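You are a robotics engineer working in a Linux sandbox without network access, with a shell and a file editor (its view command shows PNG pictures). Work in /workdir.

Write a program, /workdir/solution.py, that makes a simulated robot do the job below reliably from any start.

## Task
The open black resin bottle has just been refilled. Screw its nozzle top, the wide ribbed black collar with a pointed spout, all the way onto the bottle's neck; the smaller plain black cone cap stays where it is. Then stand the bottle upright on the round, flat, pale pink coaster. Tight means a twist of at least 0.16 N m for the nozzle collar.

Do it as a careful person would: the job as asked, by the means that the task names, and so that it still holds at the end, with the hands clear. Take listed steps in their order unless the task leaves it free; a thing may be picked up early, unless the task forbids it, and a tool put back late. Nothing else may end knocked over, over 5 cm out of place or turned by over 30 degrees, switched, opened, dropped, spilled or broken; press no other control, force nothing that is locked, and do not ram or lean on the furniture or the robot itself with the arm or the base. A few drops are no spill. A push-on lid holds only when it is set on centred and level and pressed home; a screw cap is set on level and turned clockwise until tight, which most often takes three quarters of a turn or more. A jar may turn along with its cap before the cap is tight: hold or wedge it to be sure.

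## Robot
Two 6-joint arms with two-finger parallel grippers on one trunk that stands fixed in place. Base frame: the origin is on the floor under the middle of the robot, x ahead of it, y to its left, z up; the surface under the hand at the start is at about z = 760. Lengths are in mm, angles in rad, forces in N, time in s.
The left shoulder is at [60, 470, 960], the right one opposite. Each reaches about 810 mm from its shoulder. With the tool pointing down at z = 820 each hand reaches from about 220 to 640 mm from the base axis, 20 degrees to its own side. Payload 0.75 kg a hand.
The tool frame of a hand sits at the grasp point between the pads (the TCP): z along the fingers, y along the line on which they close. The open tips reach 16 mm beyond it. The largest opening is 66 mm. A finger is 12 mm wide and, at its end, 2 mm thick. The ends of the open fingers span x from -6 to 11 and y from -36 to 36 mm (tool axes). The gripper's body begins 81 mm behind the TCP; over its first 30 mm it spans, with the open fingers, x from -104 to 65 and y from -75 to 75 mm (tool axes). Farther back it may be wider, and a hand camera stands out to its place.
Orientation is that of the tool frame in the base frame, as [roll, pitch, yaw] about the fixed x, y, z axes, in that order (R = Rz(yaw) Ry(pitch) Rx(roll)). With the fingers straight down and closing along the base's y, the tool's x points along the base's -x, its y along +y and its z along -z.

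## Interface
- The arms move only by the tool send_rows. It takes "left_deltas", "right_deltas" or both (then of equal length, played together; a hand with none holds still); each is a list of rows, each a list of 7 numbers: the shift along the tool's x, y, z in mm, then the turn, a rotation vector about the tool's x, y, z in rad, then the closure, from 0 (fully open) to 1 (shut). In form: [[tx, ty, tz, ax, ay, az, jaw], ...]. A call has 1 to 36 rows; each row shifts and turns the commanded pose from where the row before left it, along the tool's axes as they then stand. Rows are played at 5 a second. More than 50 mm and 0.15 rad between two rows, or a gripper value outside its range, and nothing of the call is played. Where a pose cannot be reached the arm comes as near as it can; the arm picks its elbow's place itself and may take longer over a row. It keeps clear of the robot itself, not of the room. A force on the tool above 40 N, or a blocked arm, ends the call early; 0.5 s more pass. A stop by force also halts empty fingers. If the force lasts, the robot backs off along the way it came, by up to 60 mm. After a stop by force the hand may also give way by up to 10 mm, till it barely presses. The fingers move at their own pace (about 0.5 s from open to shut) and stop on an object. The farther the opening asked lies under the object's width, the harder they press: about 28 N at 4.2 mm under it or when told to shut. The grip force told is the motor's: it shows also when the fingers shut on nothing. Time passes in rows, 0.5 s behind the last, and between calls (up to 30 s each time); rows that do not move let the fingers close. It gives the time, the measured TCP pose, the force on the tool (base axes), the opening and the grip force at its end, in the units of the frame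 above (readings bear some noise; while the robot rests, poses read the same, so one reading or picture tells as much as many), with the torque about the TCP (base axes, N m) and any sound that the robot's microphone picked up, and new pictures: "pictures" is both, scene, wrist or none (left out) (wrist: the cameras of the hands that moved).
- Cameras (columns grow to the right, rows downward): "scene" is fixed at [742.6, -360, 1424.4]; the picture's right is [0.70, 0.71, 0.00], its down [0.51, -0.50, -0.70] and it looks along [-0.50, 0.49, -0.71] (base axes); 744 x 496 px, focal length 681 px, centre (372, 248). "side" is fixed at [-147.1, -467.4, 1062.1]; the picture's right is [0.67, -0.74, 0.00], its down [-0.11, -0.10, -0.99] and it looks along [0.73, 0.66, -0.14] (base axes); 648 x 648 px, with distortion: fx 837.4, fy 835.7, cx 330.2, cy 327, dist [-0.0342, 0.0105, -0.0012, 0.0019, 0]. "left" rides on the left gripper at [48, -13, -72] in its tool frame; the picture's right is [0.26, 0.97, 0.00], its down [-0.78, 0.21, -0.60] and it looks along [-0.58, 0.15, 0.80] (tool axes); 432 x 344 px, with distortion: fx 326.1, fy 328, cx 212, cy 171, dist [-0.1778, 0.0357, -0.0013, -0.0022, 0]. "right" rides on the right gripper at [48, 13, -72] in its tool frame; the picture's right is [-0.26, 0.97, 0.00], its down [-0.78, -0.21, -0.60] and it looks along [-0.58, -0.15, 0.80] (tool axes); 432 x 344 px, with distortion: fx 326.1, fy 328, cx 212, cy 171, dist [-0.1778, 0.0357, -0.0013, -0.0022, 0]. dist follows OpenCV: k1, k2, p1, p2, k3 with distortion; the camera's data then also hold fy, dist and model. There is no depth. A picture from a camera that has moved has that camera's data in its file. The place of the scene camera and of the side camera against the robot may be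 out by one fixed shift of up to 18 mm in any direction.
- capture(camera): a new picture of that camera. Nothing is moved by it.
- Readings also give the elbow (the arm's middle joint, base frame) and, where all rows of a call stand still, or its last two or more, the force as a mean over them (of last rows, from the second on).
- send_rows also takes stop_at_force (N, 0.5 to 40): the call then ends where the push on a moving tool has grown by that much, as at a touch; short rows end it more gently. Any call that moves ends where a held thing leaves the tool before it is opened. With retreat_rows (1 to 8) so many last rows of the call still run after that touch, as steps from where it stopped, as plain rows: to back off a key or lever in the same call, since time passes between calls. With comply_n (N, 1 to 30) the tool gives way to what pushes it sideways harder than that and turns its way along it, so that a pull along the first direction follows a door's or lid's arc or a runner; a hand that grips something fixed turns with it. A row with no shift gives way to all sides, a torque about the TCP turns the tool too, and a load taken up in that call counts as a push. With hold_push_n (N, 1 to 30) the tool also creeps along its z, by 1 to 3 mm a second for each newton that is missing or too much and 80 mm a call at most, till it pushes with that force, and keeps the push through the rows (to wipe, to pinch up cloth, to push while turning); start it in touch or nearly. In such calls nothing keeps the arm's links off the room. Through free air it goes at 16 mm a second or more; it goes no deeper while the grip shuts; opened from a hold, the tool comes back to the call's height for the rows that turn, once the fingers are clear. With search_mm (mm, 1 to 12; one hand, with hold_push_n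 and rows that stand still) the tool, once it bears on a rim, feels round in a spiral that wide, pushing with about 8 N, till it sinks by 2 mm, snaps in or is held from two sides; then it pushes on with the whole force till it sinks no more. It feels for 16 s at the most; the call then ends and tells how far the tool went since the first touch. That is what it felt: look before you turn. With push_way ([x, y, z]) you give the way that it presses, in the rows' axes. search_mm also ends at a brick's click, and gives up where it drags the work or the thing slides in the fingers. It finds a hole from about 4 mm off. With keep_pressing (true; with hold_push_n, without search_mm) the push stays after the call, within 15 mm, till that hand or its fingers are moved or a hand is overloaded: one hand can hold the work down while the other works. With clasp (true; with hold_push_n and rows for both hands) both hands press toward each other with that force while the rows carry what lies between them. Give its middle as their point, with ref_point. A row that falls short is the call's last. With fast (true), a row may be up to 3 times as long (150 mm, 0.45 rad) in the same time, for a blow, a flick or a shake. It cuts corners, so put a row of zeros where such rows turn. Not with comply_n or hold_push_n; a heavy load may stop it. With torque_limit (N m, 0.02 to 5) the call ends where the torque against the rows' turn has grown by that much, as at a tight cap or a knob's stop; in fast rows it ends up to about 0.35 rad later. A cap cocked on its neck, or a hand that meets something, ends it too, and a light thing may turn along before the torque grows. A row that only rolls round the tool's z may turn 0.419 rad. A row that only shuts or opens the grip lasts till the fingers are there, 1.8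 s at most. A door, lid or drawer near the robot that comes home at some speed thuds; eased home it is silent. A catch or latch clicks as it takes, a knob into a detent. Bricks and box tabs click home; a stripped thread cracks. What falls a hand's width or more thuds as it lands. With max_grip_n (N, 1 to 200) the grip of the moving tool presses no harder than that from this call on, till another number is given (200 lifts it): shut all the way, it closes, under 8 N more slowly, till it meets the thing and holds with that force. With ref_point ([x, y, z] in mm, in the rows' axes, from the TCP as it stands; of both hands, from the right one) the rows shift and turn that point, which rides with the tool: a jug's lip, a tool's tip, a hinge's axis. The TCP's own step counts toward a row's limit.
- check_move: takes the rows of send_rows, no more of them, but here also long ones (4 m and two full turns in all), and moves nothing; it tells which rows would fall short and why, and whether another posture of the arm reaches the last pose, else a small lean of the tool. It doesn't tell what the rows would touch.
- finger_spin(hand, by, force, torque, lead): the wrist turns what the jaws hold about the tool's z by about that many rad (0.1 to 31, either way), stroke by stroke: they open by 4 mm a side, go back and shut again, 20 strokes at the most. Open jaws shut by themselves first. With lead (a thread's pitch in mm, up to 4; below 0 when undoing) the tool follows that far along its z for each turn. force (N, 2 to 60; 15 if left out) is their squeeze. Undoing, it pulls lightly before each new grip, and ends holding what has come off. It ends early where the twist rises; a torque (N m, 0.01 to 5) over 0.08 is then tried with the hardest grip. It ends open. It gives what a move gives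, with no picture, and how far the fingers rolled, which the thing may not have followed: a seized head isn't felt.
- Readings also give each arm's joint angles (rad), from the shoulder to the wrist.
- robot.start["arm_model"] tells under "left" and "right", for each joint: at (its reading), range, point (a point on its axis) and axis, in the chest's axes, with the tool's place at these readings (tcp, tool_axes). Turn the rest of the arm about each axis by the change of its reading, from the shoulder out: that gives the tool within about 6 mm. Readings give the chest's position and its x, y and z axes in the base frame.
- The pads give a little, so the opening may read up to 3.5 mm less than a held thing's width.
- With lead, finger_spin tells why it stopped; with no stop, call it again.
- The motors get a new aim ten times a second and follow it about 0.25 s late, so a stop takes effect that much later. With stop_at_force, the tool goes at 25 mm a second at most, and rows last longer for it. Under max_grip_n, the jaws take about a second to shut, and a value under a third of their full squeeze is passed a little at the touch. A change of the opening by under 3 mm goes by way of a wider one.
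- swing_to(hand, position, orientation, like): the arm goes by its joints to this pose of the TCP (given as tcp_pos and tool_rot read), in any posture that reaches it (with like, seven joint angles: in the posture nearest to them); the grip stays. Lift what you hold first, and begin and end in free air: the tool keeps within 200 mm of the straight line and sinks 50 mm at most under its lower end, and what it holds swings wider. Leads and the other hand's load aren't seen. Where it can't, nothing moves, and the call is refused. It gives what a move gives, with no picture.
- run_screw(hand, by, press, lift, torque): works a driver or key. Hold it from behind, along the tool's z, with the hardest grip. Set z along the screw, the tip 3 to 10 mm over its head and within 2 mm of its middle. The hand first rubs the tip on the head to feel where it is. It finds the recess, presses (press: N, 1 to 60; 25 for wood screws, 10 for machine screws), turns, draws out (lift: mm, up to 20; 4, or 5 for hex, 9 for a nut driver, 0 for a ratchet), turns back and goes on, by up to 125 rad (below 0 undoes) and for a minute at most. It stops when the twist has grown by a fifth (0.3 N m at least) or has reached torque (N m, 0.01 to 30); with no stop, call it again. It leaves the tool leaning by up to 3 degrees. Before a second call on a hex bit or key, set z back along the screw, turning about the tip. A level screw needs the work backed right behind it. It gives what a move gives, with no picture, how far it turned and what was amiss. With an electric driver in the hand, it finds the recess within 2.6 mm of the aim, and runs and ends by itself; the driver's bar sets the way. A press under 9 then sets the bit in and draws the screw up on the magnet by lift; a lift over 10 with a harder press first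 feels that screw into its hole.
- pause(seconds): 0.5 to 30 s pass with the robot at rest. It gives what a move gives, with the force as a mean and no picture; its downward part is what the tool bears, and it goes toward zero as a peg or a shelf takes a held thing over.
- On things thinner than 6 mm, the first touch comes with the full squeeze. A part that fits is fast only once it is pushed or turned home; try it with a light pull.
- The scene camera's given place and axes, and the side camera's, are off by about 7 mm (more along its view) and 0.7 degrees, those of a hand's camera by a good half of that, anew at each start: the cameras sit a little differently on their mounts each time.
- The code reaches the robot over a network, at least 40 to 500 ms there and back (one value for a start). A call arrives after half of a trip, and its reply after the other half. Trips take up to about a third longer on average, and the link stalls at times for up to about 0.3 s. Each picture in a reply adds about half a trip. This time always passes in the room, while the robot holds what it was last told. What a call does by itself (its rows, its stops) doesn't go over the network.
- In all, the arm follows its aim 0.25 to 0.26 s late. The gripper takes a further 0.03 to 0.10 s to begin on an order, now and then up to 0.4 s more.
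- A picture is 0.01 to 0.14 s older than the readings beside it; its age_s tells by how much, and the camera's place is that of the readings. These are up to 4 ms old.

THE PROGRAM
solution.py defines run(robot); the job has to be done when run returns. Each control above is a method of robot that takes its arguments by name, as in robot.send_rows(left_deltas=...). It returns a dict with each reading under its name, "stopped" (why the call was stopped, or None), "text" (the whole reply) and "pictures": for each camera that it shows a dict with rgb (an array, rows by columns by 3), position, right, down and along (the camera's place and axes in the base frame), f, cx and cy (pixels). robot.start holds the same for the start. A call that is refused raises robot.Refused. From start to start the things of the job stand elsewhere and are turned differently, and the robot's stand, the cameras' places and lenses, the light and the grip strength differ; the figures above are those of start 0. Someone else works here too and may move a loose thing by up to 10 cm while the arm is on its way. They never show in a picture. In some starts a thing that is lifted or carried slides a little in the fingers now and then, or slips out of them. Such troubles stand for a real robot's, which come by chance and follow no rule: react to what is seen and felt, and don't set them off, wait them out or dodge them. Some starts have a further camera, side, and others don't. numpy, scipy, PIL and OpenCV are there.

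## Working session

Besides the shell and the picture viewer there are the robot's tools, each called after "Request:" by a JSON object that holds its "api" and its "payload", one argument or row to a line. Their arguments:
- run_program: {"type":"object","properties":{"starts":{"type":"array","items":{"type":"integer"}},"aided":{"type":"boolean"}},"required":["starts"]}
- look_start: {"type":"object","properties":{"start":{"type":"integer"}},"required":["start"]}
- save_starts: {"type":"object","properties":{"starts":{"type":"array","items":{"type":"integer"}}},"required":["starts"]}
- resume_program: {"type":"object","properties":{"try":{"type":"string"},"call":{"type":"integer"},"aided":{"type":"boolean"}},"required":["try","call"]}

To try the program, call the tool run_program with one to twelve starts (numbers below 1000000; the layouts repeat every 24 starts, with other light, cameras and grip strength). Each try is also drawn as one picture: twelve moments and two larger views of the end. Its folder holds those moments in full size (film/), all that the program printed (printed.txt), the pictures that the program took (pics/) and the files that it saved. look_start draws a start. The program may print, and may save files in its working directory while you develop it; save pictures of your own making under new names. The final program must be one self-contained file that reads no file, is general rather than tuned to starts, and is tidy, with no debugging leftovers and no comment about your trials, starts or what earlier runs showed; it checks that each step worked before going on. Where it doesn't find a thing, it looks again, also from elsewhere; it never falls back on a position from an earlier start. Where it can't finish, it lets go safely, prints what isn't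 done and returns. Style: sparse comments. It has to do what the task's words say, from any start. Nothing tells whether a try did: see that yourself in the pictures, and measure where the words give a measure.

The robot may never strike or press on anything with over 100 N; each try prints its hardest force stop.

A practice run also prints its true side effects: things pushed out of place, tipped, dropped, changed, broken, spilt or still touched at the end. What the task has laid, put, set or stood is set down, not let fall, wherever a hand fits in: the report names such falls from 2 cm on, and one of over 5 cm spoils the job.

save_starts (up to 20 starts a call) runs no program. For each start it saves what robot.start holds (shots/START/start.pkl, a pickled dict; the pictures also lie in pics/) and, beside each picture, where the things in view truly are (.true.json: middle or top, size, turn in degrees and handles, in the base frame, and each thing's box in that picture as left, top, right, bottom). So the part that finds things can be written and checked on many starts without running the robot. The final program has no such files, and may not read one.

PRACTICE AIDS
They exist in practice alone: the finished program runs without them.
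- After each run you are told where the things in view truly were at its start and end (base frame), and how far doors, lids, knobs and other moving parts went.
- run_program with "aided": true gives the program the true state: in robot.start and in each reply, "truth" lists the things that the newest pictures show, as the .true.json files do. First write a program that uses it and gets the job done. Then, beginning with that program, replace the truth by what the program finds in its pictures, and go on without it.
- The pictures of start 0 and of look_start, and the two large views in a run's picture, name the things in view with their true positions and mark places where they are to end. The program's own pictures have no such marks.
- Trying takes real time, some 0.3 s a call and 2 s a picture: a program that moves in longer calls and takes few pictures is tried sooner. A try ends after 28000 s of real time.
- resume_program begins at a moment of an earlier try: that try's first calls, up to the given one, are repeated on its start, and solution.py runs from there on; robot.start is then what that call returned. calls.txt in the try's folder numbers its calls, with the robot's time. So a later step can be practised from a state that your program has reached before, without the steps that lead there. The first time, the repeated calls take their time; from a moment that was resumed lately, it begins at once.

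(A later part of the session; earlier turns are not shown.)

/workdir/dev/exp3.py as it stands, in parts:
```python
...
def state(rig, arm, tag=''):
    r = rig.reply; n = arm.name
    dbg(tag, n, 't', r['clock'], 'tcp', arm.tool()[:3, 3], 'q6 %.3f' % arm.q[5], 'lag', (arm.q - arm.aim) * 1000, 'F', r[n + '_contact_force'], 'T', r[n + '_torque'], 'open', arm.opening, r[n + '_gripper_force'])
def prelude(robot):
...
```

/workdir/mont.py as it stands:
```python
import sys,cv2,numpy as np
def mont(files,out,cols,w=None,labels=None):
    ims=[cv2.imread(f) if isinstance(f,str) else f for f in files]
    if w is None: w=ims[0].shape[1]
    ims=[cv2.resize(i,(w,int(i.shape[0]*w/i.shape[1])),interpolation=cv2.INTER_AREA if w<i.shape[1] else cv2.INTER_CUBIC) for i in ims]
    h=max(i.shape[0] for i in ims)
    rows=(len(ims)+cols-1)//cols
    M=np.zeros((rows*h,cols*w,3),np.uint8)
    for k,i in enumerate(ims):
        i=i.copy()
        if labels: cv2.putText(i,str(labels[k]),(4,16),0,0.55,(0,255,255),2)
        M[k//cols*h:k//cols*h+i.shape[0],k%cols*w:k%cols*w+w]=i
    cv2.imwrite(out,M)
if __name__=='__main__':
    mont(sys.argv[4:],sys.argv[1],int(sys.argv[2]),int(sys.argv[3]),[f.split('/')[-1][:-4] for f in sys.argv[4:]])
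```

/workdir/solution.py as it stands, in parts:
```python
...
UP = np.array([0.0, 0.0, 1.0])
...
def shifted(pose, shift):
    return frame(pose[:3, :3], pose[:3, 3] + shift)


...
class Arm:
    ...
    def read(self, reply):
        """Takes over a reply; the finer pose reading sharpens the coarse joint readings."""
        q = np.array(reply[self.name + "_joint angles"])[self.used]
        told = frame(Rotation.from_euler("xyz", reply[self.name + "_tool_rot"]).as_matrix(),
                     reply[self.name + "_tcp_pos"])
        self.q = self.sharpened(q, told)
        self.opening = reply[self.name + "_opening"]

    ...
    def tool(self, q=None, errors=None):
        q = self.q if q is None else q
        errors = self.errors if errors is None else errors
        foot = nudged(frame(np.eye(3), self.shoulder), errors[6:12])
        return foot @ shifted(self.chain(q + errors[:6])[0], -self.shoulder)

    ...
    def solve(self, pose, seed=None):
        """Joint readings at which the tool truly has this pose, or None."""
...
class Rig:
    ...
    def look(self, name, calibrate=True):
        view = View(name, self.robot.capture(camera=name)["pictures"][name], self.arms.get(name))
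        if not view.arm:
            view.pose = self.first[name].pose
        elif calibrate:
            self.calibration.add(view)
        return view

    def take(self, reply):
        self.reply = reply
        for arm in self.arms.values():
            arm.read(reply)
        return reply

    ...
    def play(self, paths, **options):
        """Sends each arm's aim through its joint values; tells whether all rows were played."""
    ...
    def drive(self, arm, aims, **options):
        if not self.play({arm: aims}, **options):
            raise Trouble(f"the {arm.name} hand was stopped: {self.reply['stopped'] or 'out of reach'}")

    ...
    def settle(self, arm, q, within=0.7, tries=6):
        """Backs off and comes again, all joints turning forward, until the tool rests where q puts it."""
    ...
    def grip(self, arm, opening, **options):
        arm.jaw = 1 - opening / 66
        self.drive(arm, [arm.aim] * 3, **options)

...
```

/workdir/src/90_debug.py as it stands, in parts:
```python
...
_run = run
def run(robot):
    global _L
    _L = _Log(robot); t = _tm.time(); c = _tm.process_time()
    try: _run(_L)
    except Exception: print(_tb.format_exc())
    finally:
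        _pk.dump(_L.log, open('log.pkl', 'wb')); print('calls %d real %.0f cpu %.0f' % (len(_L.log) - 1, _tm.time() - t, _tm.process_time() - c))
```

Request:
{"api": "run_program", "payload": {
  "starts": [4],
  "aided": true
}}

```text
start 4: the program ran to its end; ended at 143 s after 89 calls; force stops 0; side effects: resin bottle is still touched; resin bottle/cap is still touched; picture: runs/007_start4/film.png
truly, at the start (base frame, mm): resin bottle middle [360.0, -12.0, 811.0], turned 115.0 degrees; resin coaster middle [384.0, 203.0, 763.0], turned -111.0 degrees; nozzle collar middle [450.0, -170.0, 794.0], turned -90.0 degrees; flower earring middle [560.0, -18.0, 769.0], turned -90.0 degrees; round silicone mould middle [558.0, 0.0, 765.0], turned -90.0 degrees; flower earring middle [563.0, 18.0, 769.0], turned -90.0 degrees; agate palette middle [565.0, 82.0, 763.0], turned -90.0 degrees; pointed cap middle [620.0, -165.0, 784.0], turned -90.0 degrees; tweezers middle [620.0, 222.0, 764.0], turned 7.0 degrees; tweezer leaf middle [611.0, 226.0, 764.0], turned to -0.0 degrees (shut 0.0, open 5.0); finished ring middle [615.0, -257.0, 765.0], turned -70.0 degrees; trinket dish middle [615.0, -275.0, 767.0], turned -90.0 degrees; flower dish middle [605.0, 295.0, 767.0], turned -90.0 degrees; finished ring middle [615.0, -292.0, 765.0], turned -10.0 degrees
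truly, at the end (base frame, mm): resin bottle middle [359.0, -12.0, 811.0], turned 115.0 degrees; resin coaster middle [384.0, 203.0, 763.0], turned -111.0 degrees; nozzle collar middle [357.0, -10.0, 888.0], turned 19.0 degrees; flower earring middle [560.0, -18.0, 769.0], turned -90.0 degrees; round silicone mould middle [558.0, 0.0, 765.0], turned -90.0 degrees; flower earring middle [563.0, 18.0, 769.0], turned -90.0 degrees; agate palette middle [565.0, 82.0, 763.0], turned -90.0 degrees; pointed cap middle [620.0, -165.0, 784.0], turned -90.0 degrees; finished ring middle [615.0, -257.0, 765.0], turned -70.0 degrees; trinket dish middle [615.0, -275.0, 767.0], turned -90.0 degrees; finished ring middle [615.0, -292.0, 765.0], turned -10.0 degrees; mixing cup middle [720.0, -235.0, 780.0], turned -90.0 degrees
truly, parts that move: tweezer leaf turns from 0 (shut) to 5 (open) degrees: -0 at the start, -0 to -0 on the way, -0 at the end; pink flower case lid turns from 0 (shut) to 125 (open) degrees: -0 at the start, -0 to -0 on the way, -0 at the end; torch button slides from 0 (shut) to 2 (open) mm: -0 at the start, -0 to -0 on the way, -0 at the end; heat gun switch slides from 0 (shut) to 10 (open) mm: -0 at the start, -0 to -0 on the way, -0 at the end
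en 28.0 19.2
  #78 TRUE nozzle collar [358.0, -13.0, 898.0] 19.0 0 [864.0, 932.0]
#78 down right t 130.6 tcp [359.52 -11.82 880.14] q6 -1.573 lag [-2.    9.38 11.17  0.75 -1.92 -2.75] F [-12.4, -21.3, -3.1] T [0.43, -0.23, 0.03] open 28.0 19.2
  #79 TRUE nozzle collar [358.0, -12.0, 897.0] 19.0 0 [863.0, 931.0]
#79 down right t 132.0 tcp [359.56 -11.77 878.94] q6 -1.573 lag [-1.75  5.22 11.84 -0.   -3.87 -2.35] F [-4.1, -4.6, 5.5] T [-0.37, 0.27, -0.04] open 28.0 19.2
  #80 TRUE nozzle collar [359.0, -12.0, 897.0] 19.0 0 [863.0, 931.0]
#80 down right t 133.5 tcp [360.25 -11.12 878.76] q6 -1.571 lag [-2.    3.98  6.27 -0.41 -1.13 -0.52] F [3.9, 4.4, 9.6] T [-0.34, 0.25, -0.07] open 28.0 19.0
  #81 TRUE resin bottle [360.0, -12.0, 811.0] 115.0 0 [760.0, 863.0]
  #81 TRUE nozzle collar [359.0, -12.0, 897.0] 19.0 1 [863.0, 931.0]
#81 down right t 134.9 tcp [360.45 -10.8  878.65] q6 -1.570 lag [-1.94  1.21  3.32 -0.57  1.71 -0.04] F [2.8, 3.0, 10.0] T [-0.41, 0.31, -0.07] open 28.0 19.5
  #82 TRUE resin bottle [359.0, -12.0, 811.0] 115.0 0 [760.0, 863.0]
  #82 TRUE nozzle collar [357.0, -10.0, 892.0] 19.0 5 [856.0, 927.0]
#82 down right t 136.4 tcp [360.32 -11.23 873.55] q6 -1.569 lag [-1.5   1.45 11.71 -2.52 -7.    1.15] F [3.7, 3.4, 5.9] T [-0.35, 0.27, -0.02] open 28.0 19.3
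  #83 TRUE resin bottle [359.0, -12.0, 812.0] 115.0 0 [760.0, 863.0]
  #83 TRUE nozzle collar [357.0, -11.0, 890.0] 19.0 5 [854.0, 925.0]
#83 down right t 137.8 tcp [360.3  -11.55 871.47] q6 -1.569 lag [-1.78 -0.01 13.04 -2.58 -6.8   1.17] F [2.3, 3.3, 5.7] T [-0.41, 0.22, 0.01] open 28.0 19.2
  #84 TRUE resin bottle [359.0, -12.0, 811.0] 115.0 0 [760.0, 863.0]
  #84 TRUE nozzle collar [357.0, -11.0, 889.0] 19.0 5 [853.0, 924.0]
#84 down right t 139.4 tcp [360.33 -11.51 870.57] q6 -1.569 lag [-1.78 -0.85  9.19 -2.58 -1.84  1.21] F [-2.3, -5.1, 6.0] T [-0.3, 0.19, -0.02] open 28.0 19.5
  #85 TRUE nozzle collar [357.0, -10.0, 888.0] 19.0 5 [852.0, 924.0]
#85 down right t 140.9 tcp [360.58 -10.83 870.04] q6 -1.569 lag [-1.5  -1.65  3.99 -2.55  1.65  1.43] F [5.1, 6.7, 11.4] T [-0.39, 0.32, -0.03] open 28.0 19.6
Traceback (most recent call last):
  File "solution.py", line 722, in run
    try: _run(_L)
         ~~~~^^^^
  File "solution.py", line 685, in run
    finally: _pk.dump(rig.keep, open('keep.pkl', 'wb'))
             ~~~~~~~~^^^^^^^^^^^^^^^^^^^^^^^^^^^^^^^^^^
_pickle.PicklingError: Can't pickle <class '<run_path>.View'>: import of module '<run_path>' failed

calls 89 real 354 cpu 53
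```

```bash
cd /workdir && head -90 runs/007_start4/printed.txt | cut -c1-260; ls runs/007_start4/pics | grep png | tr '\n' ' '
```

```text
  #1 TRUE resin bottle [360.0, -12.0, 811.0] 115.0 0 [760.0, 863.0]
  #1 TRUE resin coaster [384.0, 203.0, 763.0] -111.0 0 [760.0, 766.0]
  #1 TRUE nozzle collar [450.0, -170.0, 794.0] -90.0 0 [760.0, 828.0]
#18 bottle [360.86 -11.06 760.  ] 5.608585895054224
#18 nozzle top [ 451.04 -169.3   760.  ] 6.88369275721669
#18 coaster [385.52 203.93 760.  ] 7.25
#21  left t 61.1 tcp [323.36  47.64 832.82] q6 -0.015 lag [-0.16 -6.04 13.89 -1.71 16.47  3.01] F [-3.5, 6.7, 8.9] T [0.31, 0.2, -0.11] open 66.1 0.1
#25 [361.11 -10.92 760.  ] [(np.float64(0.44970414201183434), np.float64(0.005917159763313609)), (0.0, 0.0), (np.float64(0.9578313253012049), np.float64(0.0)), (np.float64(0.9651162790697675), np.float64(0.005813953488372093))]
#26  left t 66.4 tcp [356.88  -7.73 830.57] q6 -0.015 lag [ 0.66  0.02 16.59 -5.69  1.94 -2.88] F [-7.8, 8.7, 7.3] T [-0.27, -0.16, 0.11] open 66.1 0.1
   settle left [ 0.93  0.19  0.45  0.22 -0.06 -0.03] [-3.81  0.67  0.12 -4.16  2.84 -3.84]
  #32 TRUE resin bottle [360.0, -12.0, 812.0] 115.0 0 [760.0, 863.0]
#32 held left t 72.9 tcp [359.39  -6.52 824.91] q6 -0.013 lag [-3.32  1.58  2.82 -2.38  3.68 -1.42] F [2.4, -2.9, 4.7] T [0.36, 0.14, -0.03] open 39.2 22.5
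#36 [[  0.17  -0.18  57.  ]
 [360.61 -10.39 759.77]] [(np.float64(0.35365853658536583), np.float64(0.07926829268292683)), (0.0, 0.0), (np.float64(0.7393939393939394), np.float64(0.0)), (np.float64(0.6976744186046512), np.float64(0.005813953488372093))]
#41 [ 451.07 -169.02  760.  ] [(np.float64(0.0), np.float64(0.0)), (np.float64(0.8020833333333334), np.float64(0.0)), (np.float64(0.7364341085271318), np.float64(0.13178294573643412)), (np.float64(0.1834319526627219), np.float64(0.0))]
#42  right t 81.2 tcp [ 450.86 -169.07  785.02] q6 0.003 lag [-1.1   4.33 -1.66 -2.13  8.63  1.86] F [1.1, 0.7, 5.2] T [-0.35, 0.29, 0.02] open 66.1 0.1
  #43 TRUE resin bottle [359.0, -12.0, 812.0] 115.0 0 [760.0, 863.0]
   settle right [ 1.24 -0.74 -0.36  0.01 -0.21  0.27] [-3.37  3.41  1.64 -4.04 -7.19 -7.27]
  #44 TRUE resin bottle [359.0, -12.0, 811.0] 115.0 0 [760.0, 863.0]
   settle right [-1.83  0.74 -0.53  0.06  0.24 -0.12] [-0.99  3.01  4.31  0.51 -6.28 -4.57]
   settle right [-0.91 -0.31 -1.   -0.27  0.05  0.02] [ 0.    4.53  4.39 -5.12 -5.46 -1.66]
   settle right [-0.5  -0.66 -1.48 -0.29  0.24 -0.33] [-0.97  8.03  1.07 -4.6  -1.24  3.05]
   settle right [-1.16  0.2  -0.65  0.03  0.17 -0.03] [-0.23  5.24  5.22 -0.77 -4.96 -1.67]
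   settle right [ 0.88  0.48 -1.64  0.11 -0.1   0.06] [-1.35  9.72  1.06 -2.18 -9.28 -3.5 ]
  #53 TRUE nozzle collar [449.0, -169.0, 794.0] -90.0 1 [760.0, 828.0]
#53 held right t 100.7 tcp [ 450.49 -168.72  776.49] q6 -0.002 lag [-0.93 10.9   2.78  1.31 -7.69 -3.16] F [-1.4, -0.4, 3.3] T [0.02, -0.13, 0.01] open 28.0 19.3
  #58 TRUE nozzle collar [449.0, -169.0, 834.0] -90.0 1 [800.0, 869.0]
#58  right t 105.0 tcp [ 451.01 -169.43  816.21] q6 -0.001 lag [-0.9  49.24 14.33 -0.46 -8.92 -2.16] F [-0.1, -0.9, -8.8] T [0.35, -0.27, 0.0] open 28.0 18.8
  #59 TRUE nozzle collar [449.0, -168.0, 924.0] -90.0 1 [890.0, 959.0]
#59  right t 107.0 tcp [ 450.51 -168.15  906.43] q6 -0.002 lag [-0.61 48.04 15.64  1.82 -9.   -1.82] F [0.1, 0.9, -8.4] T [0.23, -0.33, 0.01] open 28.0 19.1
  #60 TRUE nozzle collar [449.0, -168.0, 925.0] -90.0 1 [891.0, 959.0]
  #61 TRUE nozzle collar [449.0, -168.0, 926.0] -90.0 1 [891.0, 960.0]
  #62 TRUE nozzle collar [449.0, -168.0, 926.0] -90.0 1 [892.0, 960.0]
  #64 TRUE nozzle collar [360.0, -13.0, 922.0] 19.0 1 [887.0, 956.0]
#64  right t 113.5 tcp [361.52 -12.31 903.63] q6 -1.570 lag [ -3.61   0.6   29.88   1.78 -16.39   6.43] F [-13.0, -21.5, -2.4] T [0.39, -0.25, 0.01] open 28.0 19.6
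  #66 TRUE nozzle collar [360.0, -12.0, 921.0] 19.0 1 [887.0, 956.0]
  #67 TRUE nozzle collar [360.0, -12.0, 922.0] 19.0 1 [887.0, 956.0]
  #69 TRUE nozzle collar [361.0, -12.0, 906.0] 19.0 2 [871.0, 940.0]
   settle right [ 1.   -1.39 -0.84  0.08  0.04 -0.05] [ -4.36   3.29  11.19  -1.22 -11.79  -4.75]
  #70 TRUE nozzle collar [359.0, -11.0, 905.0] 19.0 1 [871.0, 940.0]
   settle right [-0.98 -0.35 -1.04 -0.09  0.17 -0.04] [ -3.24   3.35  14.11   0.18 -11.77  -3.34]
  #71 TRUE nozzle collar [358.0, -11.0, 904.0] 19.0 1 [870.0, 939.0]
   settle right [-1.61 -0.06 -2.46 -0.47  0.32 -0.03] [-1.18 10.31  7.93 -0.34 -3.89 -0.87]
  #72 TRUE nozzle collar [360.0, -11.0, 907.0] 19.0 1 [872.0, 941.0]
   settle right [-0.17  0.22  0.05 -0.08  0.05  0.08] [-2.02  8.33  6.59 -0.54 -4.71 -3.43]
  #75 TRUE nozzle collar [360.0, -11.0, 906.0] 19.0 1 [872.0, 941.0]
#76  right t 125.8 tcp [361.23  -9.74 888.67] q6 -1.574 lag [-2.02  8.33  6.59 -0.54 -4.71 -3.43] F [-1.9, -4.6, 2.2] T [0.2, -0.24, 0.05] open 28.0 19.7
  #77 TRUE nozzle collar [359.0, -11.0, 904.0] 19.0 1 [870.0, 939.0]
#77 down right t 129.2 tcp [360.82 -10.47 886.38] q6 -1.574 lag [-2.34  3.4  12.3   0.04 -7.92 -3.51] F [2.9, 2.9, 4.9] T [-0.38, 0.3, 0.01] open 28.0 19.2
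  #78 TRUE nozzle collar [358.0, -13.0, 898.0] 19.0 0 [864.0, 932.0]
#78 down right t 130.6 tcp [359.52 -11.82 880.14] q6 -1.573 lag [-2.    9.38 11.17  0.75 -1.92 -2.75] F [-12.4, -21.3, -3.1] T [0.43, -0.23, 0.03] open 28.0 19.2
  #79 TRUE nozzle collar [358.0, -12.0, 897.0] 19.0 0 [863.0, 931.0]
#79 down right t 132.0 tcp [359.56 -11.77 878.94] q6 -1.573 lag [-1.75  5.22 11.84 -0.   -3.87 -2.35] F [-4.1, -4.6, 5.5] T [-0.37, 0.27, -0.04] open 28.0 19.2
  #80 TRUE nozzle collar [359.0, -12.0, 897.0] 19.0 0 [863.0, 931.0]
#80 down right t 133.5 tcp [360.25 -11.12 878.76] q6 -1.571 lag [-2.    3.98  6.27 -0.41 -1.13 -0.52] F [3.9, 4.4, 9.6] T [-0.34, 0.25, -0.07] open 28.0 19.0
  #81 TRUE resin bottle [360.0, -12.0, 811.0] 115.0 0 [760.0, 863.0]
  #81 TRUE nozzle collar [359.0, -12.0, 897.0] 19.0 1 [863.0, 931.0]
#81 down right t 134.9 tcp [360.45 -10.8  878.65] q6 -1.570 lag [-1.94  1.21  3.32 -0.57  1.71 -0.04] F [2.8, 3.0, 10.0] T [-0.41, 0.31, -0.07] open 28.0 19.5
  #82 TRUE resin bottle [359.0, -12.0, 811.0] 115.0 0 [760.0, 863.0]
  #82 TRUE nozzle collar [357.0, -10.0, 892.0] 19.0 5 [856.0, 927.0]
#82 down right t 136.4 tcp [360.32 -11.23 873.55] q6 -1.569 lag [-1.5   1.45 11.71 -2.52 -7.    1.15] F [3.7, 3.4, 5.9] T [-0.35, 0.27, -0.02] open 28.0 19.3
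  #83 TRUE resin bottle [359.0, -12.0, 812.0] 115.0 0 [760.0, 863.0]
  #83 TRUE nozzle collar [357.0, -11.0, 890.0] 19.0 5 [854.0, 925.0]
#83 down right t 137.8 tcp [360.3  -11.55 871.47] q6 -1.569 lag [-1.78 -0.01 13.04 -2.58 -6.8   1.17] F [2.3, 3.3, 5.7] T [-0.41, 0.22, 0.01] open 28.0 19.2
  #84 TRUE resin bottle [359.0, -12.0, 811.0] 115.0 0 [760.0, 863.0]
  #84 TRUE nozzle collar [357.0, -11.0, 889.0] 19.0 5 [853.0, 924.0]
#84 down right t 139.4 tcp [360.33 -11.51 870.57] q6 -1.569 lag [-1.78 -0.85  9.19 -2.58 -1.84  1.21] F [-2.3, -5.1, 6.0] T [-0.3, 0.19, -0.02] open 28.0 19.5
  #85 TRUE nozzle collar [357.0, -10.0, 888.0] 19.0 5 [852.0, 924.0]
#85 down right t 140.9 tcp [360.58 -10.83 870.04] q6 -1.569 lag [-1.5  -1.65  3.99 -2.55  1.65  1.43] F [5.1, 6.7, 11.4] T [-0.39, 0.32, -0.03] open 28.0 19.6
Traceback (most recent call last):
  File "solution.py", line 722, in run
    try: _run(_L)
         ~~~~^^^^
  File "solution.py", line 685, in run
    finally: _pk.dump(rig.keep, open('keep.pkl', 'wb'))
             ~~~~~~~~^^^^^^^^^^^^^^^^^^^^^^^^^^^^^^^^^^
_pickle.PicklingError: Can't pickle <class '<run_path>.View'>: import of module '<run_path>' failed

calls 89 real 354 cpu 53
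000_left.png 000_right.png 000_scene.png 000_side.png 002_left.png 003_right.png 006_left.png 007_right.png 009_left.png 010_right.png 013_left.png 014_right.png 016_left.png 017_right.png 020_left.png 021_right.png 026_left.png 027_right.png 028_scene.png 029_side.png 033_left.png 034_right.png 035_scene.png 036_side.png 038_left.png 039_right.png 040_scene.png 041_side.png 043_left.png 044_right.png 045_scene.png 046_side.png 056_left.png 058_right.png 059_scene.png 060_side.png 062_left.png 063_right.png 064_scene.png 065_side.png 068_left.png 069_right.png 070_scene.png 071_side.png 073_left.png 074_right.png 075_scene.png 076_side.png 082_left.png 083_right.png 084_scene.png 085_side.png 096_left.png 097_right.png 098_scene.png 099_side.png 
```

View /workdir/runs/007_start4/film.png

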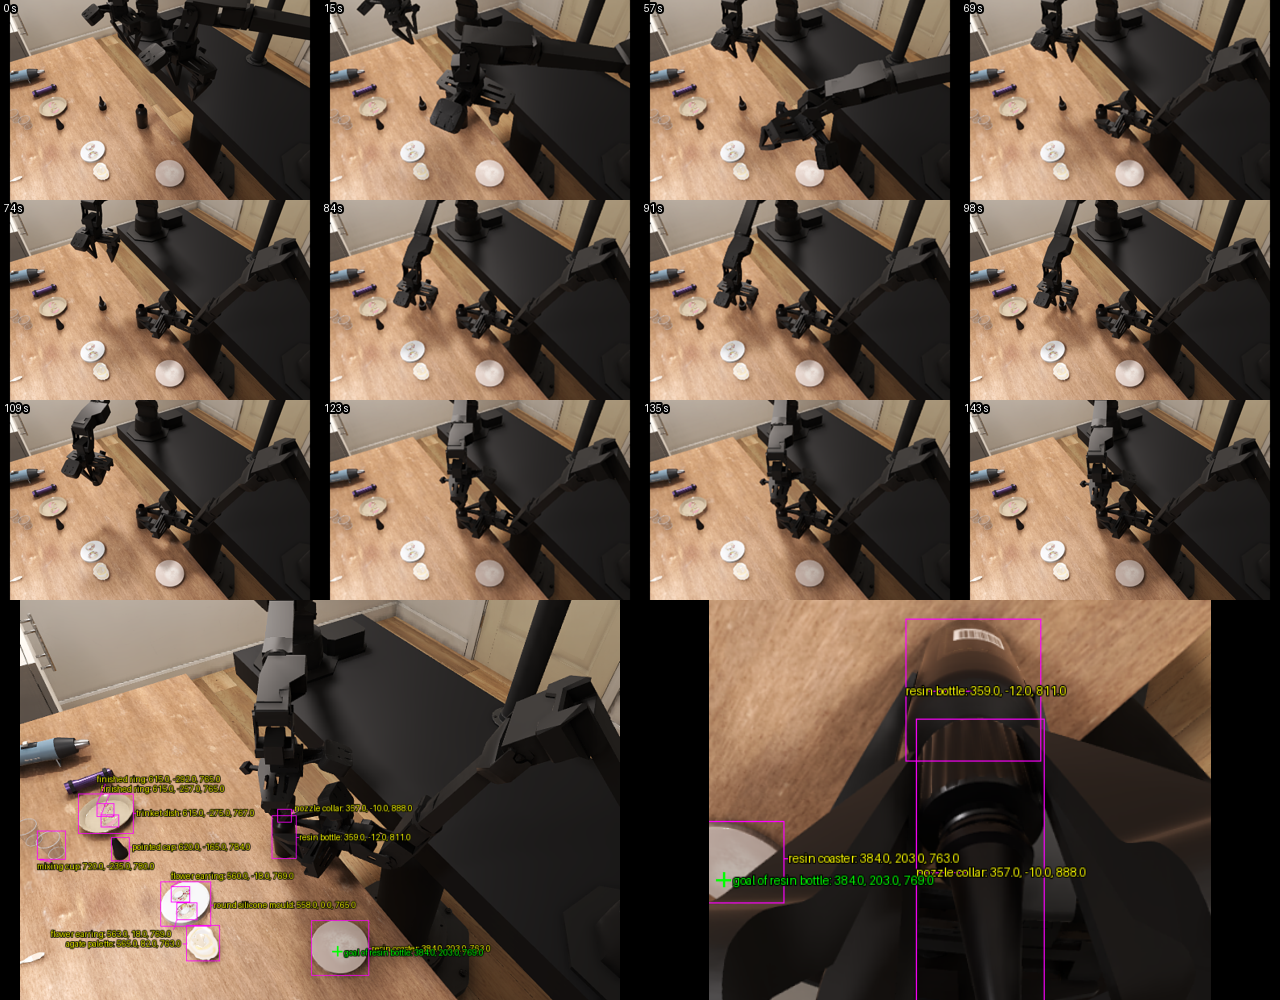

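```bash
cd /workdir && cat > gm.py <<'E'
import sys,cv2,numpy as np,glob
from mont import mont
d=glob.glob('runs/'+sys.argv[1]+'*')[0]+'/pics/'
fs=[f for a in sys.argv[4:] for f in sorted(glob.glob(d+a+'*.png'))]
mont([(255*(cv2.imread(f)/255.)**.55).astype(np.uint8) for f in fs],'v/a.png',int(sys.argv[2]),int(sys.argv[3]),[f.split('/')[-1][:-4] for f in fs])
E
python3 gm.py 007 4 432 026 033 038 044 058 063 069 074 083 097 082 096
```

```text
(no output)
```

View /workdir/v/a.png

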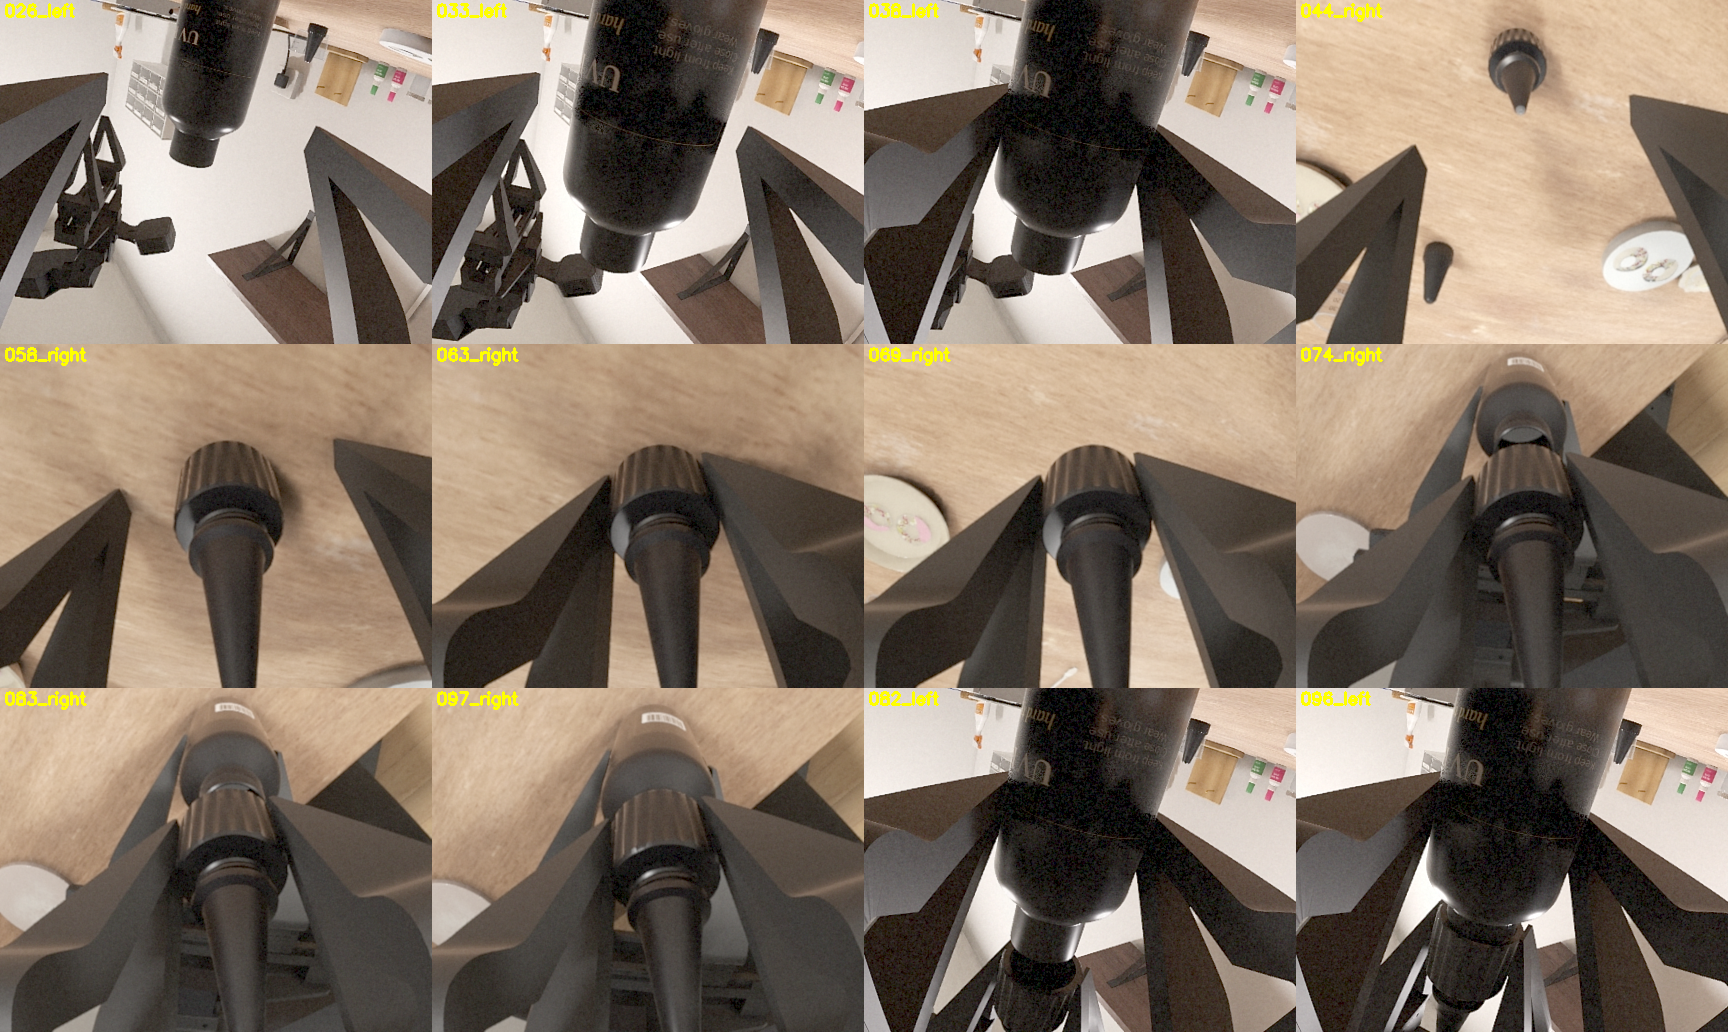

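```bash
cd /workdir && python3 - <<'E'
import cv2,numpy as np
from mont import mont
d='runs/007_start4/pics/'
mont([(255*(cv2.imread(d+f)/255.)**.55).astype(np.uint8) for f in ('085_side.png','099_side.png')],'v/b.png',2,800)
E
```

```text
(no output)
```

View /workdir/v/b.png

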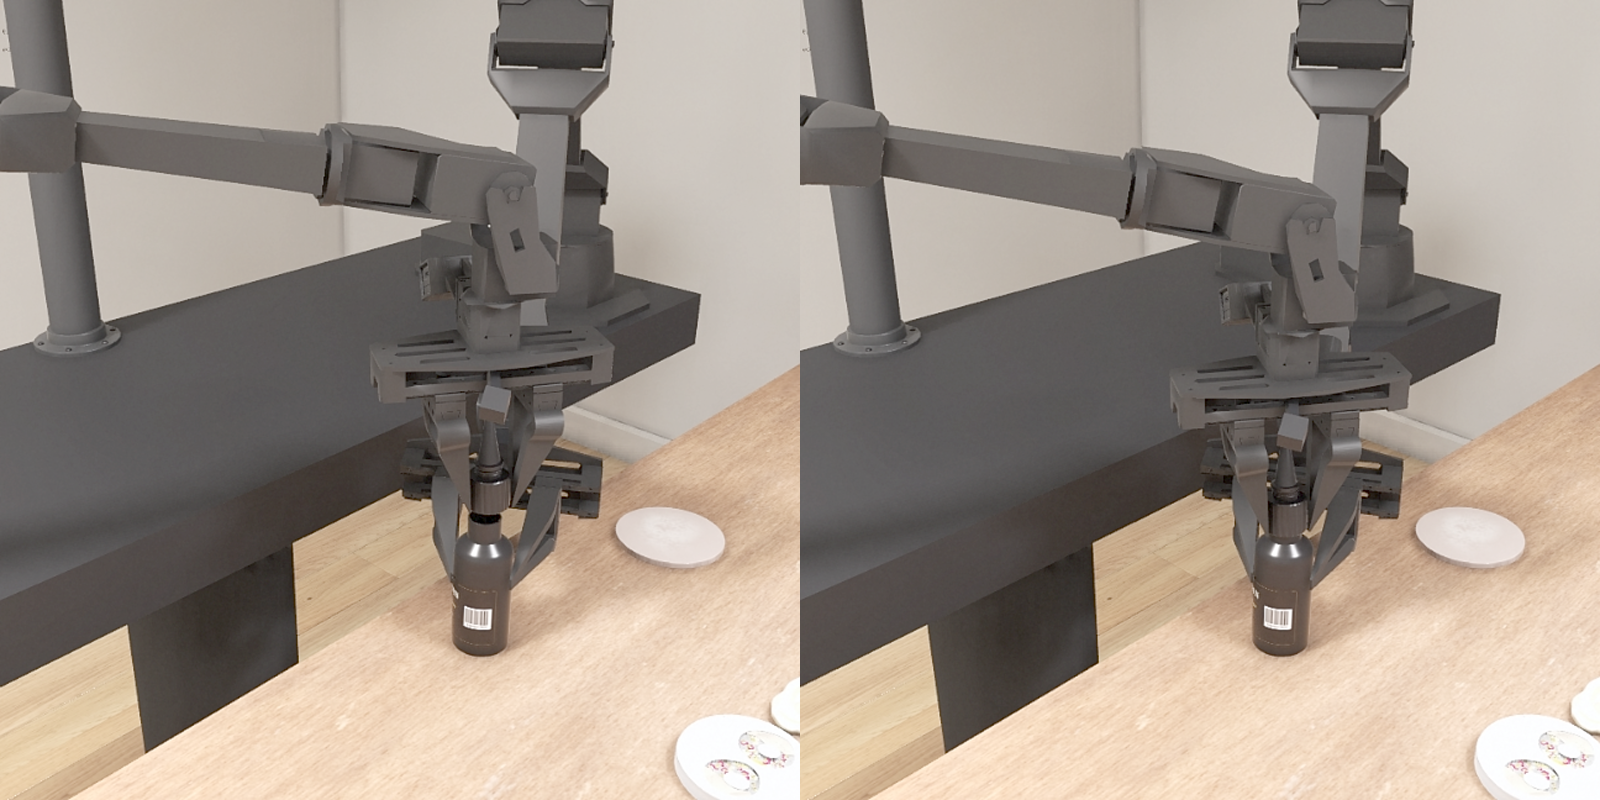

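```bash
cd /workdir && python3 - <<'E'
s=open('dev/exp3.py').read()
s=s[:s.index('def run(robot):')]
open('dev/pre3.py','w').write(s)
E
cat > dev/exp4.py <<'E'
def run(robot):
    rig, L, R, looks, top, mouth, P = prelude(robot)
    for k in range(10):
        a = R.aim + [0, .006, 0, 0, 0, 0] if k < 3 else R.solve(shifted(R.tool(R.aim), -2.5 * UP), R.aim)
        rig.drive(R, [(a + R.aim) / 2, a, a, a]); state(rig, R, 'down')
        if R.tool()[2, 3] - R.tool(R.aim + R.lag)[2, 3] > 6: break
    looks('seated')
    print('=====')
    for k in range(2):
        a = R.solve(shifted(R.tool(R.aim), -2.5 * UP), R.aim)
        rig.drive(R, [(a + R.aim) / 2, a, a, a]); state(rig, R, 'down')
    a = R.solve(shifted(R.tool(R.aim), 14 * UP), R.aim); rig.drive(R, [a, a]); state(rig, R, 'unload')
    rig.grip(R, 38); state(rig, R, 'open'); rig.look('left')
    rig.grip(R, 0, max_grip_n=20); state(rig, R, 'shut')
    a = R.solve(shifted(R.tool(R.aim), -8 * UP), R.aim); rig.drive(R, [a, a]); state(rig, R, 'load')
    roll = np.eye(6)[5]
    for stroke in range(5):
        for k in range(6):
            ok = rig.play({R: [R.aim + roll * 0.1 * i for i in (1, 2, 3, 4, 5, 5, 5)]}, torque_limit=0.25); state(rig, R, 'turn')
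            if not ok: break
        if not ok: break
        rig.grip(R, 38); state(rig, R, 'open'); rig.look('left')
        rig.drive(R, [R.aim - 3 * roll]); state(rig, R, 'back')
        rig.grip(R, 0); state(rig, R, 'shut')
    print(rig.reply['text'])
    rig.take(robot.pause(seconds=1)); state(rig, R, 'pause')
    rig.grip(R, 38); state(rig, R, 'open'); rig.look('left'); rig.look('side')
E
echo 007_start4 89 > dev/resume.txt; tail -3 runs/007_start4/calls.txt; cat src/[123]*.py dev/pre3.py dev/exp4.py src/90_debug.py > solution.py
```

```text
87 141.3 s capture
88 143.1 s capture
89 143.3 s capture
```

Request:
{"api": "resume_program", "payload": {
  "try": "007_start4",
  "call": 89,
  "aided": true
}}

```text
start 4: the program ran to its end; ended at 188 s after 15 calls; force stops 0; side effects: resin bottle is still touched; picture: runs/008_start4/film.png
truly, at the start (base frame, mm): resin bottle middle [360.0, -12.0, 811.0], turned 115.0 degrees; resin coaster middle [384.0, 203.0, 763.0], turned -111.0 degrees; nozzle collar middle [450.0, -170.0, 794.0], turned -90.0 degrees; flower earring middle [560.0, -18.0, 769.0], turned -90.0 degrees; round silicone mould middle [558.0, 0.0, 765.0], turned -90.0 degrees; flower earring middle [563.0, 18.0, 769.0], turned -90.0 degrees; agate palette middle [565.0, 82.0, 763.0], turned -90.0 degrees; pointed cap middle [620.0, -165.0, 784.0], turned -90.0 degrees; tweezers middle [620.0, 222.0, 764.0], turned 7.0 degrees; tweezer leaf middle [611.0, 226.0, 764.0], turned to -0.0 degrees (shut 0.0, open 5.0); finished ring middle [615.0, -257.0, 765.0], turned -70.0 degrees; trinket dish middle [615.0, -275.0, 767.0], turned -90.0 degrees; flower dish middle [605.0, 295.0, 767.0], turned -90.0 degrees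; finished ring middle [615.0, -292.0, 765.0], turned -10.0 degrees
truly, at the end (base frame, mm): resin bottle middle [359.0, -12.0, 812.0], turned 113.0 degrees; resin coaster middle [384.0, 203.0, 763.0], turned -111.0 degrees; nozzle collar middle [359.0, -13.0, 887.0], turned -75.0 degrees; flower earring middle [560.0, -18.0, 769.0], turned -90.0 degrees; round silicone mould middle [558.0, 0.0, 765.0], turned -90.0 degrees; flower earring middle [563.0, 18.0, 769.0], turned -90.0 degrees; agate palette middle [565.0, 82.0, 763.0], turned -90.0 degrees; pointed cap middle [620.0, -165.0, 784.0], turned -90.0 degrees; tweezers middle [620.0, 222.0, 764.0], turned 7.0 degrees; tweezer leaf middle [611.0, 226.0, 764.0], turned to -0.0 degrees (shut 0.0, open 5.0); finished ring middle [615.0, -257.0, 765.0], turned -70.0 degrees; trinket dish middle [615.0, -275.0, 767.0], turned -90.0 degrees; finished ring middle [615.0, -292.0, 765.0], turned -10.0 degrees; flower dish middle [605.0, 295.0, 767.0], turned -90.0 degrees; mixing cup middle [720.0, -235.0, 780.0], turned -90.0 degrees
truly, parts that move: tweezer leaf turns from 0 (shut) to 5 (open) degrees: -0 at the start, -0 to -0 on the way, -0 at the end; pink flower case lid turns from 0 (shut) to 125 (open) degrees: -0 at the start, -0 to -0 on the way, -0 at the end
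] F [5.8, 7.8, 13.4] T [-0.47, 0.51, -0.03] open 28.0 18.8
  #98 TRUE nozzle collar [358.0, -12.0, 887.0] -38.0 0 [853.0, 922.0]
#98 turn right t 181.2 tcp [359.87 -11.27 869.78] q6 -0.572 lag [-0.04  0.51  4.49 -4.62  4.12 -1.67] F [-4.7, -10.1, 5.5] T [0.15, 0.13, 0.06] open 28.0 18.9
  #99 TRUE nozzle collar [358.0, -12.0, 887.0] -66.0 0 [853.0, 921.0]
#99 turn right t 183.3 tcp [359.99 -11.14 869.38] q6 -0.075 lag [ 0.   -0.1   6.99 -4.62  0.29 -5.1 ] F [9.9, 14.2, 12.9] T [-0.39, 0.49, -0.02] open 28.0 18.3
  #100 send_rows 184.6 {'stopped': 'stopped in row 4 (right hand): the torque grew by the amount asked; the commanded pose is now the measured one', 'stopped in row 4 (right hand)': 'the torque grew by the amount asked; the commanded pose is now the measured one'}
  #100 TRUE resin bottle [360.0, -12.0, 812.0] 113.0 0 [760.0, 863.0]
  #100 TRUE nozzle collar [360.0, -12.0, 887.0] -75.0 0 [853.0, 921.0]
#100 turn right t 184.6 tcp [361.41 -11.65 869.5 ] q6 0.073 lag [0. 0. 0. 0. 0. 0.] F [-0.5, -0.1, -0.2] T [0.19, -0.16, -0.04] open 28.0 18.7
clock: 184.6
left_tcp_pos: [377.5, 9.1, 820.8]
left_tool_rot: [-2.995, 1.337, 2.353]
left_contact_force: [0.7, 0.4, -1.0]
left_torque: [-0.06, 0.18, -0.07]
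left_opening: 39.2
left_gripper_force: 22.3
left_joint angles: [0.983, 0.738, 0.0, 1.995, 0.052, -0.929, 0.012]
left_elbow: [196.0, 266.1, 1142.0]
right_tcp_pos: [361.0, -11.9, 867.6]
right_tool_rot: [-3.093, -0.007, -2.199]
right_contact_force: [-0.5, -0.1, -0.2]
right_torque: [0.19, -0.16, -0.04]
right_opening: 28.0
right_gripper_force: 18.7
right_joint angles: [1.007, 0.798, 0.0, 0.974, -0.049, 1.381, 0.073]
right_elbow: [197.0, -252.9, 1126.9]
right joints allow a turn about the tool's z of: [2.967, -2.967]
chest position: [0.1, 0.0, 960.0]
chest axes: [[1.0, 0.0, 0.0], [0.0, 1.0, 0.0], [0.0, 0.0, 1.0]]
stopped in row 4 (right hand): the torque grew by the amount asked; the commanded pose is now the measured one
#101 pause right t 186.2 tcp [361.29 -11.67 869.5 ] q6 0.070 lag [ 0.2  -0.53  1.01 -0.1  -0.67 -3.61] F [4.4, 5.1, 0.7] T [0.04, -0.04, -0.06] open 28.0 19.1
  #102 TRUE resin bottle [359.0, -12.0, 812.0] 113.0 1 [760.0, 863.0]
  #102 TRUE nozzle collar [359.0, -13.0, 887.0] -75.0 1 [853.0, 921.0]
#102 open right t 187.9 tcp [361.17 -11.81 869.47] q6 0.066 lag [ 0.19 -0.34  0.72  0.06  0.56 -6.92] F [3.0, 4.1, 0.5] T [0.06, 0.03, 0.03] open 38.1 0.1
  #104 TRUE nozzle collar [359.0, -13.0, 887.0] -75.0 1 [853.0, 922.0]
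calls 104 real 70 cpu 31
```

```bash
cd /workdir && sed -n '/=====/,/#98 turn/p' runs/008_start4/printed.txt | cut -c1-220; ls runs/008_start4/pics; cat runs/008_start4/calls.txt | tail -16;  python3 gm.py 008 3 600 '*left'
```

```text
=====
  #90 TRUE resin bottle [360.0, -11.0, 811.0] 115.0 0 [760.0, 863.0]
  #90 TRUE nozzle collar [360.0, -11.0, 888.0] 19.0 0 [854.0, 922.0]
#90 down right t 170.2 tcp [360.65 -10.81 869.81] q6 -1.569 lag [-1.61 -5.97  4.58 -2.56  2.49  1.43] F [0.9, 0.2, 11.0] T [-0.39, 0.28, -0.05] open 28.0 19.0
#91 down right t 171.7 tcp [360.98 -10.63 869.53] q6 -1.569 lag [-1.92 -9.98  4.54 -2.63  2.74  1.27] F [8.4, 11.0, 16.5] T [-0.46, 0.47, 0.02] open 28.0 19.3
  #92 TRUE resin bottle [358.0, -13.0, 812.0] 115.0 0 [760.0, 863.0]
  #92 TRUE nozzle collar [358.0, -13.0, 888.0] 19.0 0 [854.0, 922.0]
#92 unload right t 172.7 tcp [358.85 -12.44 870.19] q6 -1.570 lag [ -0.97   4.2   23.36  -1.45 -14.12   0.21] F [-10.9, -19.1, -2.5] T [0.34, -0.31, 0.04] open 28.0 19.5
  #93 TRUE resin bottle [358.0, -13.0, 811.0] 115.0 0 [760.0, 863.0]
#93 open right t 174.2 tcp [358.62 -12.44 870.51] q6 -1.570 lag [ -0.59   4.52  21.69  -1.52 -11.5    0.47] F [-8.4, -14.4, -0.9] T [0.4, -0.15, 0.08] open 38.1 0.1
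  #95 TRUE nozzle collar [357.0, -13.0, 888.0] 19.0 0 [854.0, 922.0]
#95 shut right t 176.1 tcp [358.64 -12.33 870.51] q6 -1.569 lag [ -0.25   5.07  20.67  -2.25 -10.96   0.84] F [-7.4, -11.5, -0.1] T [0.27, -0.11, 0.05] open 28.0 18.8
  #96 TRUE nozzle collar [358.0, -12.0, 888.0] 19.0 0 [854.0, 922.0]
#96 load right t 177.2 tcp [359.3  -11.3  870.61] q6 -1.569 lag [-0.05 -2.33  6.96 -2.62  3.51  0.99] F [6.3, 8.0, 13.0] T [-0.49, 0.47, -0.05] open 28.0 19.0
  #97 TRUE resin bottle [358.0, -12.0, 811.0] 115.0 0 [760.0, 863.0]
  #97 TRUE nozzle collar [358.0, -12.0, 888.0] -9.0 0 [854.0, 922.0]
#97 turn right t 179.2 tcp [359.67 -11.29 870.29] q6 -1.074 lag [-0.02 -2.07  7.59 -4.11  1.78 -3.6 ] F [5.8, 7.8, 13.4] T [-0.47, 0.51, -0.03] open 28.0 18.8
  #98 TRUE nozzle collar [358.0, -12.0, 887.0] -38.0 0 [853.0, 922.0]
#98 turn right t 181.2 tcp [359.87 -11.27 869.78] q6 -0.572 lag [-0.04  0.51  4.49 -4.62  4.12 -1.67] F [-4.7, -10.1, 5.5] T [0.15, 0.13, 0.06] open 28.0 18.9
107_side.json
107_side.png
113_left.json
113_left.png
123_left.json
123_left.png
124_side.json
124_side.png
89 143.3 s capture
90 170.2 s send_rows
91 171.7 s send_rows
92 172.7 s send_rows
93 174.2 s send_rows
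94 174.3 s capture
95 176.1 s send_rows
96 177.2 s send_rows
97 179.2 s send_rows
98 181.2 s send_rows
99 183.3 s send_rows
100 184.6 s send_rows
101 186.2 s pause
102 187.9 s send_rows
103 188.0 s capture
104 188.3 s capture
```

View /workdir/v/a.png

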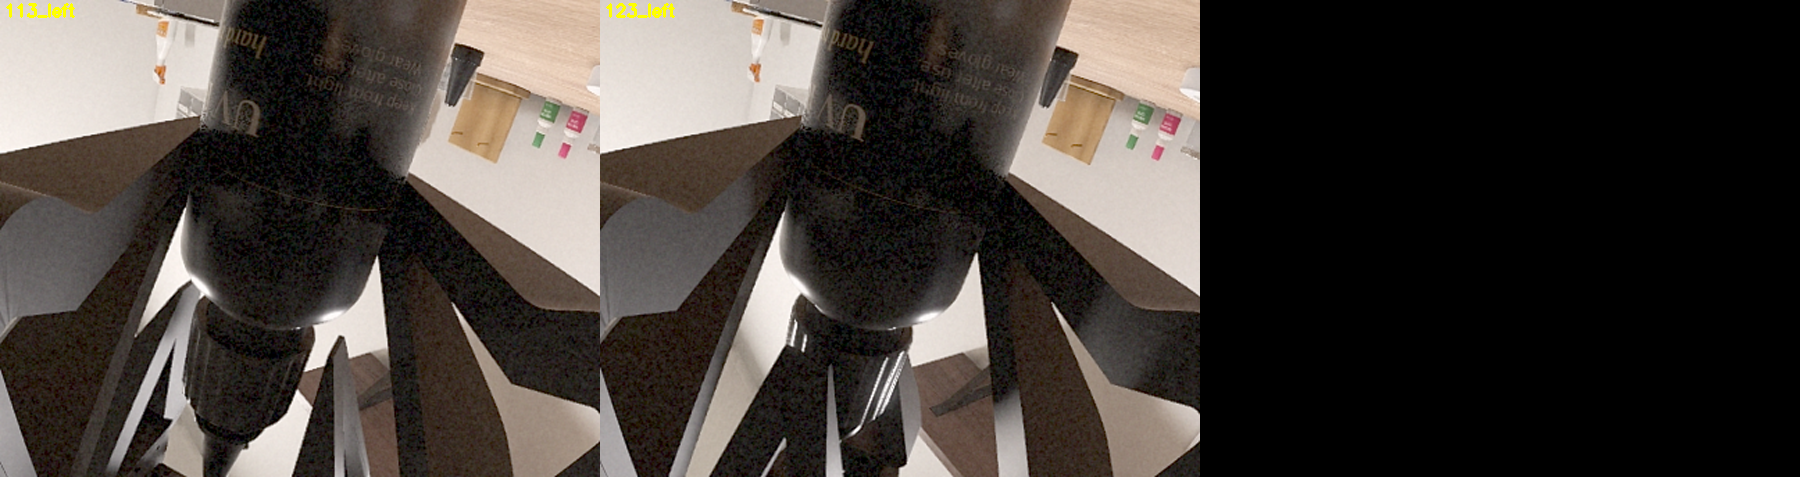

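```bash
cd /workdir && python3 gm.py 008 1 800 124_side && cat dev/exp4.py > dev/exp5.py && cat >> dev/exp5.py <<'E'
    print('@@@@@')
    q = R.solve(top(mouth + [-.5, -.5, 0], 93 + 23, -160), R.q + roll * -2.8)
    a = R.solve(shifted(R.tool(R.aim), 8 * UP), R.aim); rig.drive(R, [a, a - 2.8 * roll])
    rig.settle(R, q, 0.8, 3)
    for stroke in range(3):
        rig.grip(R, 0); state(rig, R, 'shut'); state(rig, L)
        for k in range(8):
            a = R.solve(shifted(R.tool(R.aim), -0.3 * UP), R.aim)
            ok = rig.play({R: [a + roll * 0.1 * i for i in (1, 2, 3, 4, 5, 5, 5)]}, torque_limit=0.25); state(rig, R, 'turn')
            if not ok: break
        state(rig, L)
        if not ok: break
        rig.grip(R, 38); state(rig, R, 'open')
        rig.drive(R, [R.aim - 4 * roll]); state(rig, R, 'back')
    rig.look('left')
    for k in range(12):
        ok = rig.play({R: [R.aim + roll * 0.015] * 3}); state(rig, R, 'creep')
    state(rig, L)
    rig.look('left')
E
echo 008_start4 104 > dev/resume.txt; cat src/[123]*.py dev/pre3.py dev/exp5.py src/90_debug.py > solution.py
```

```text
(no output)
```

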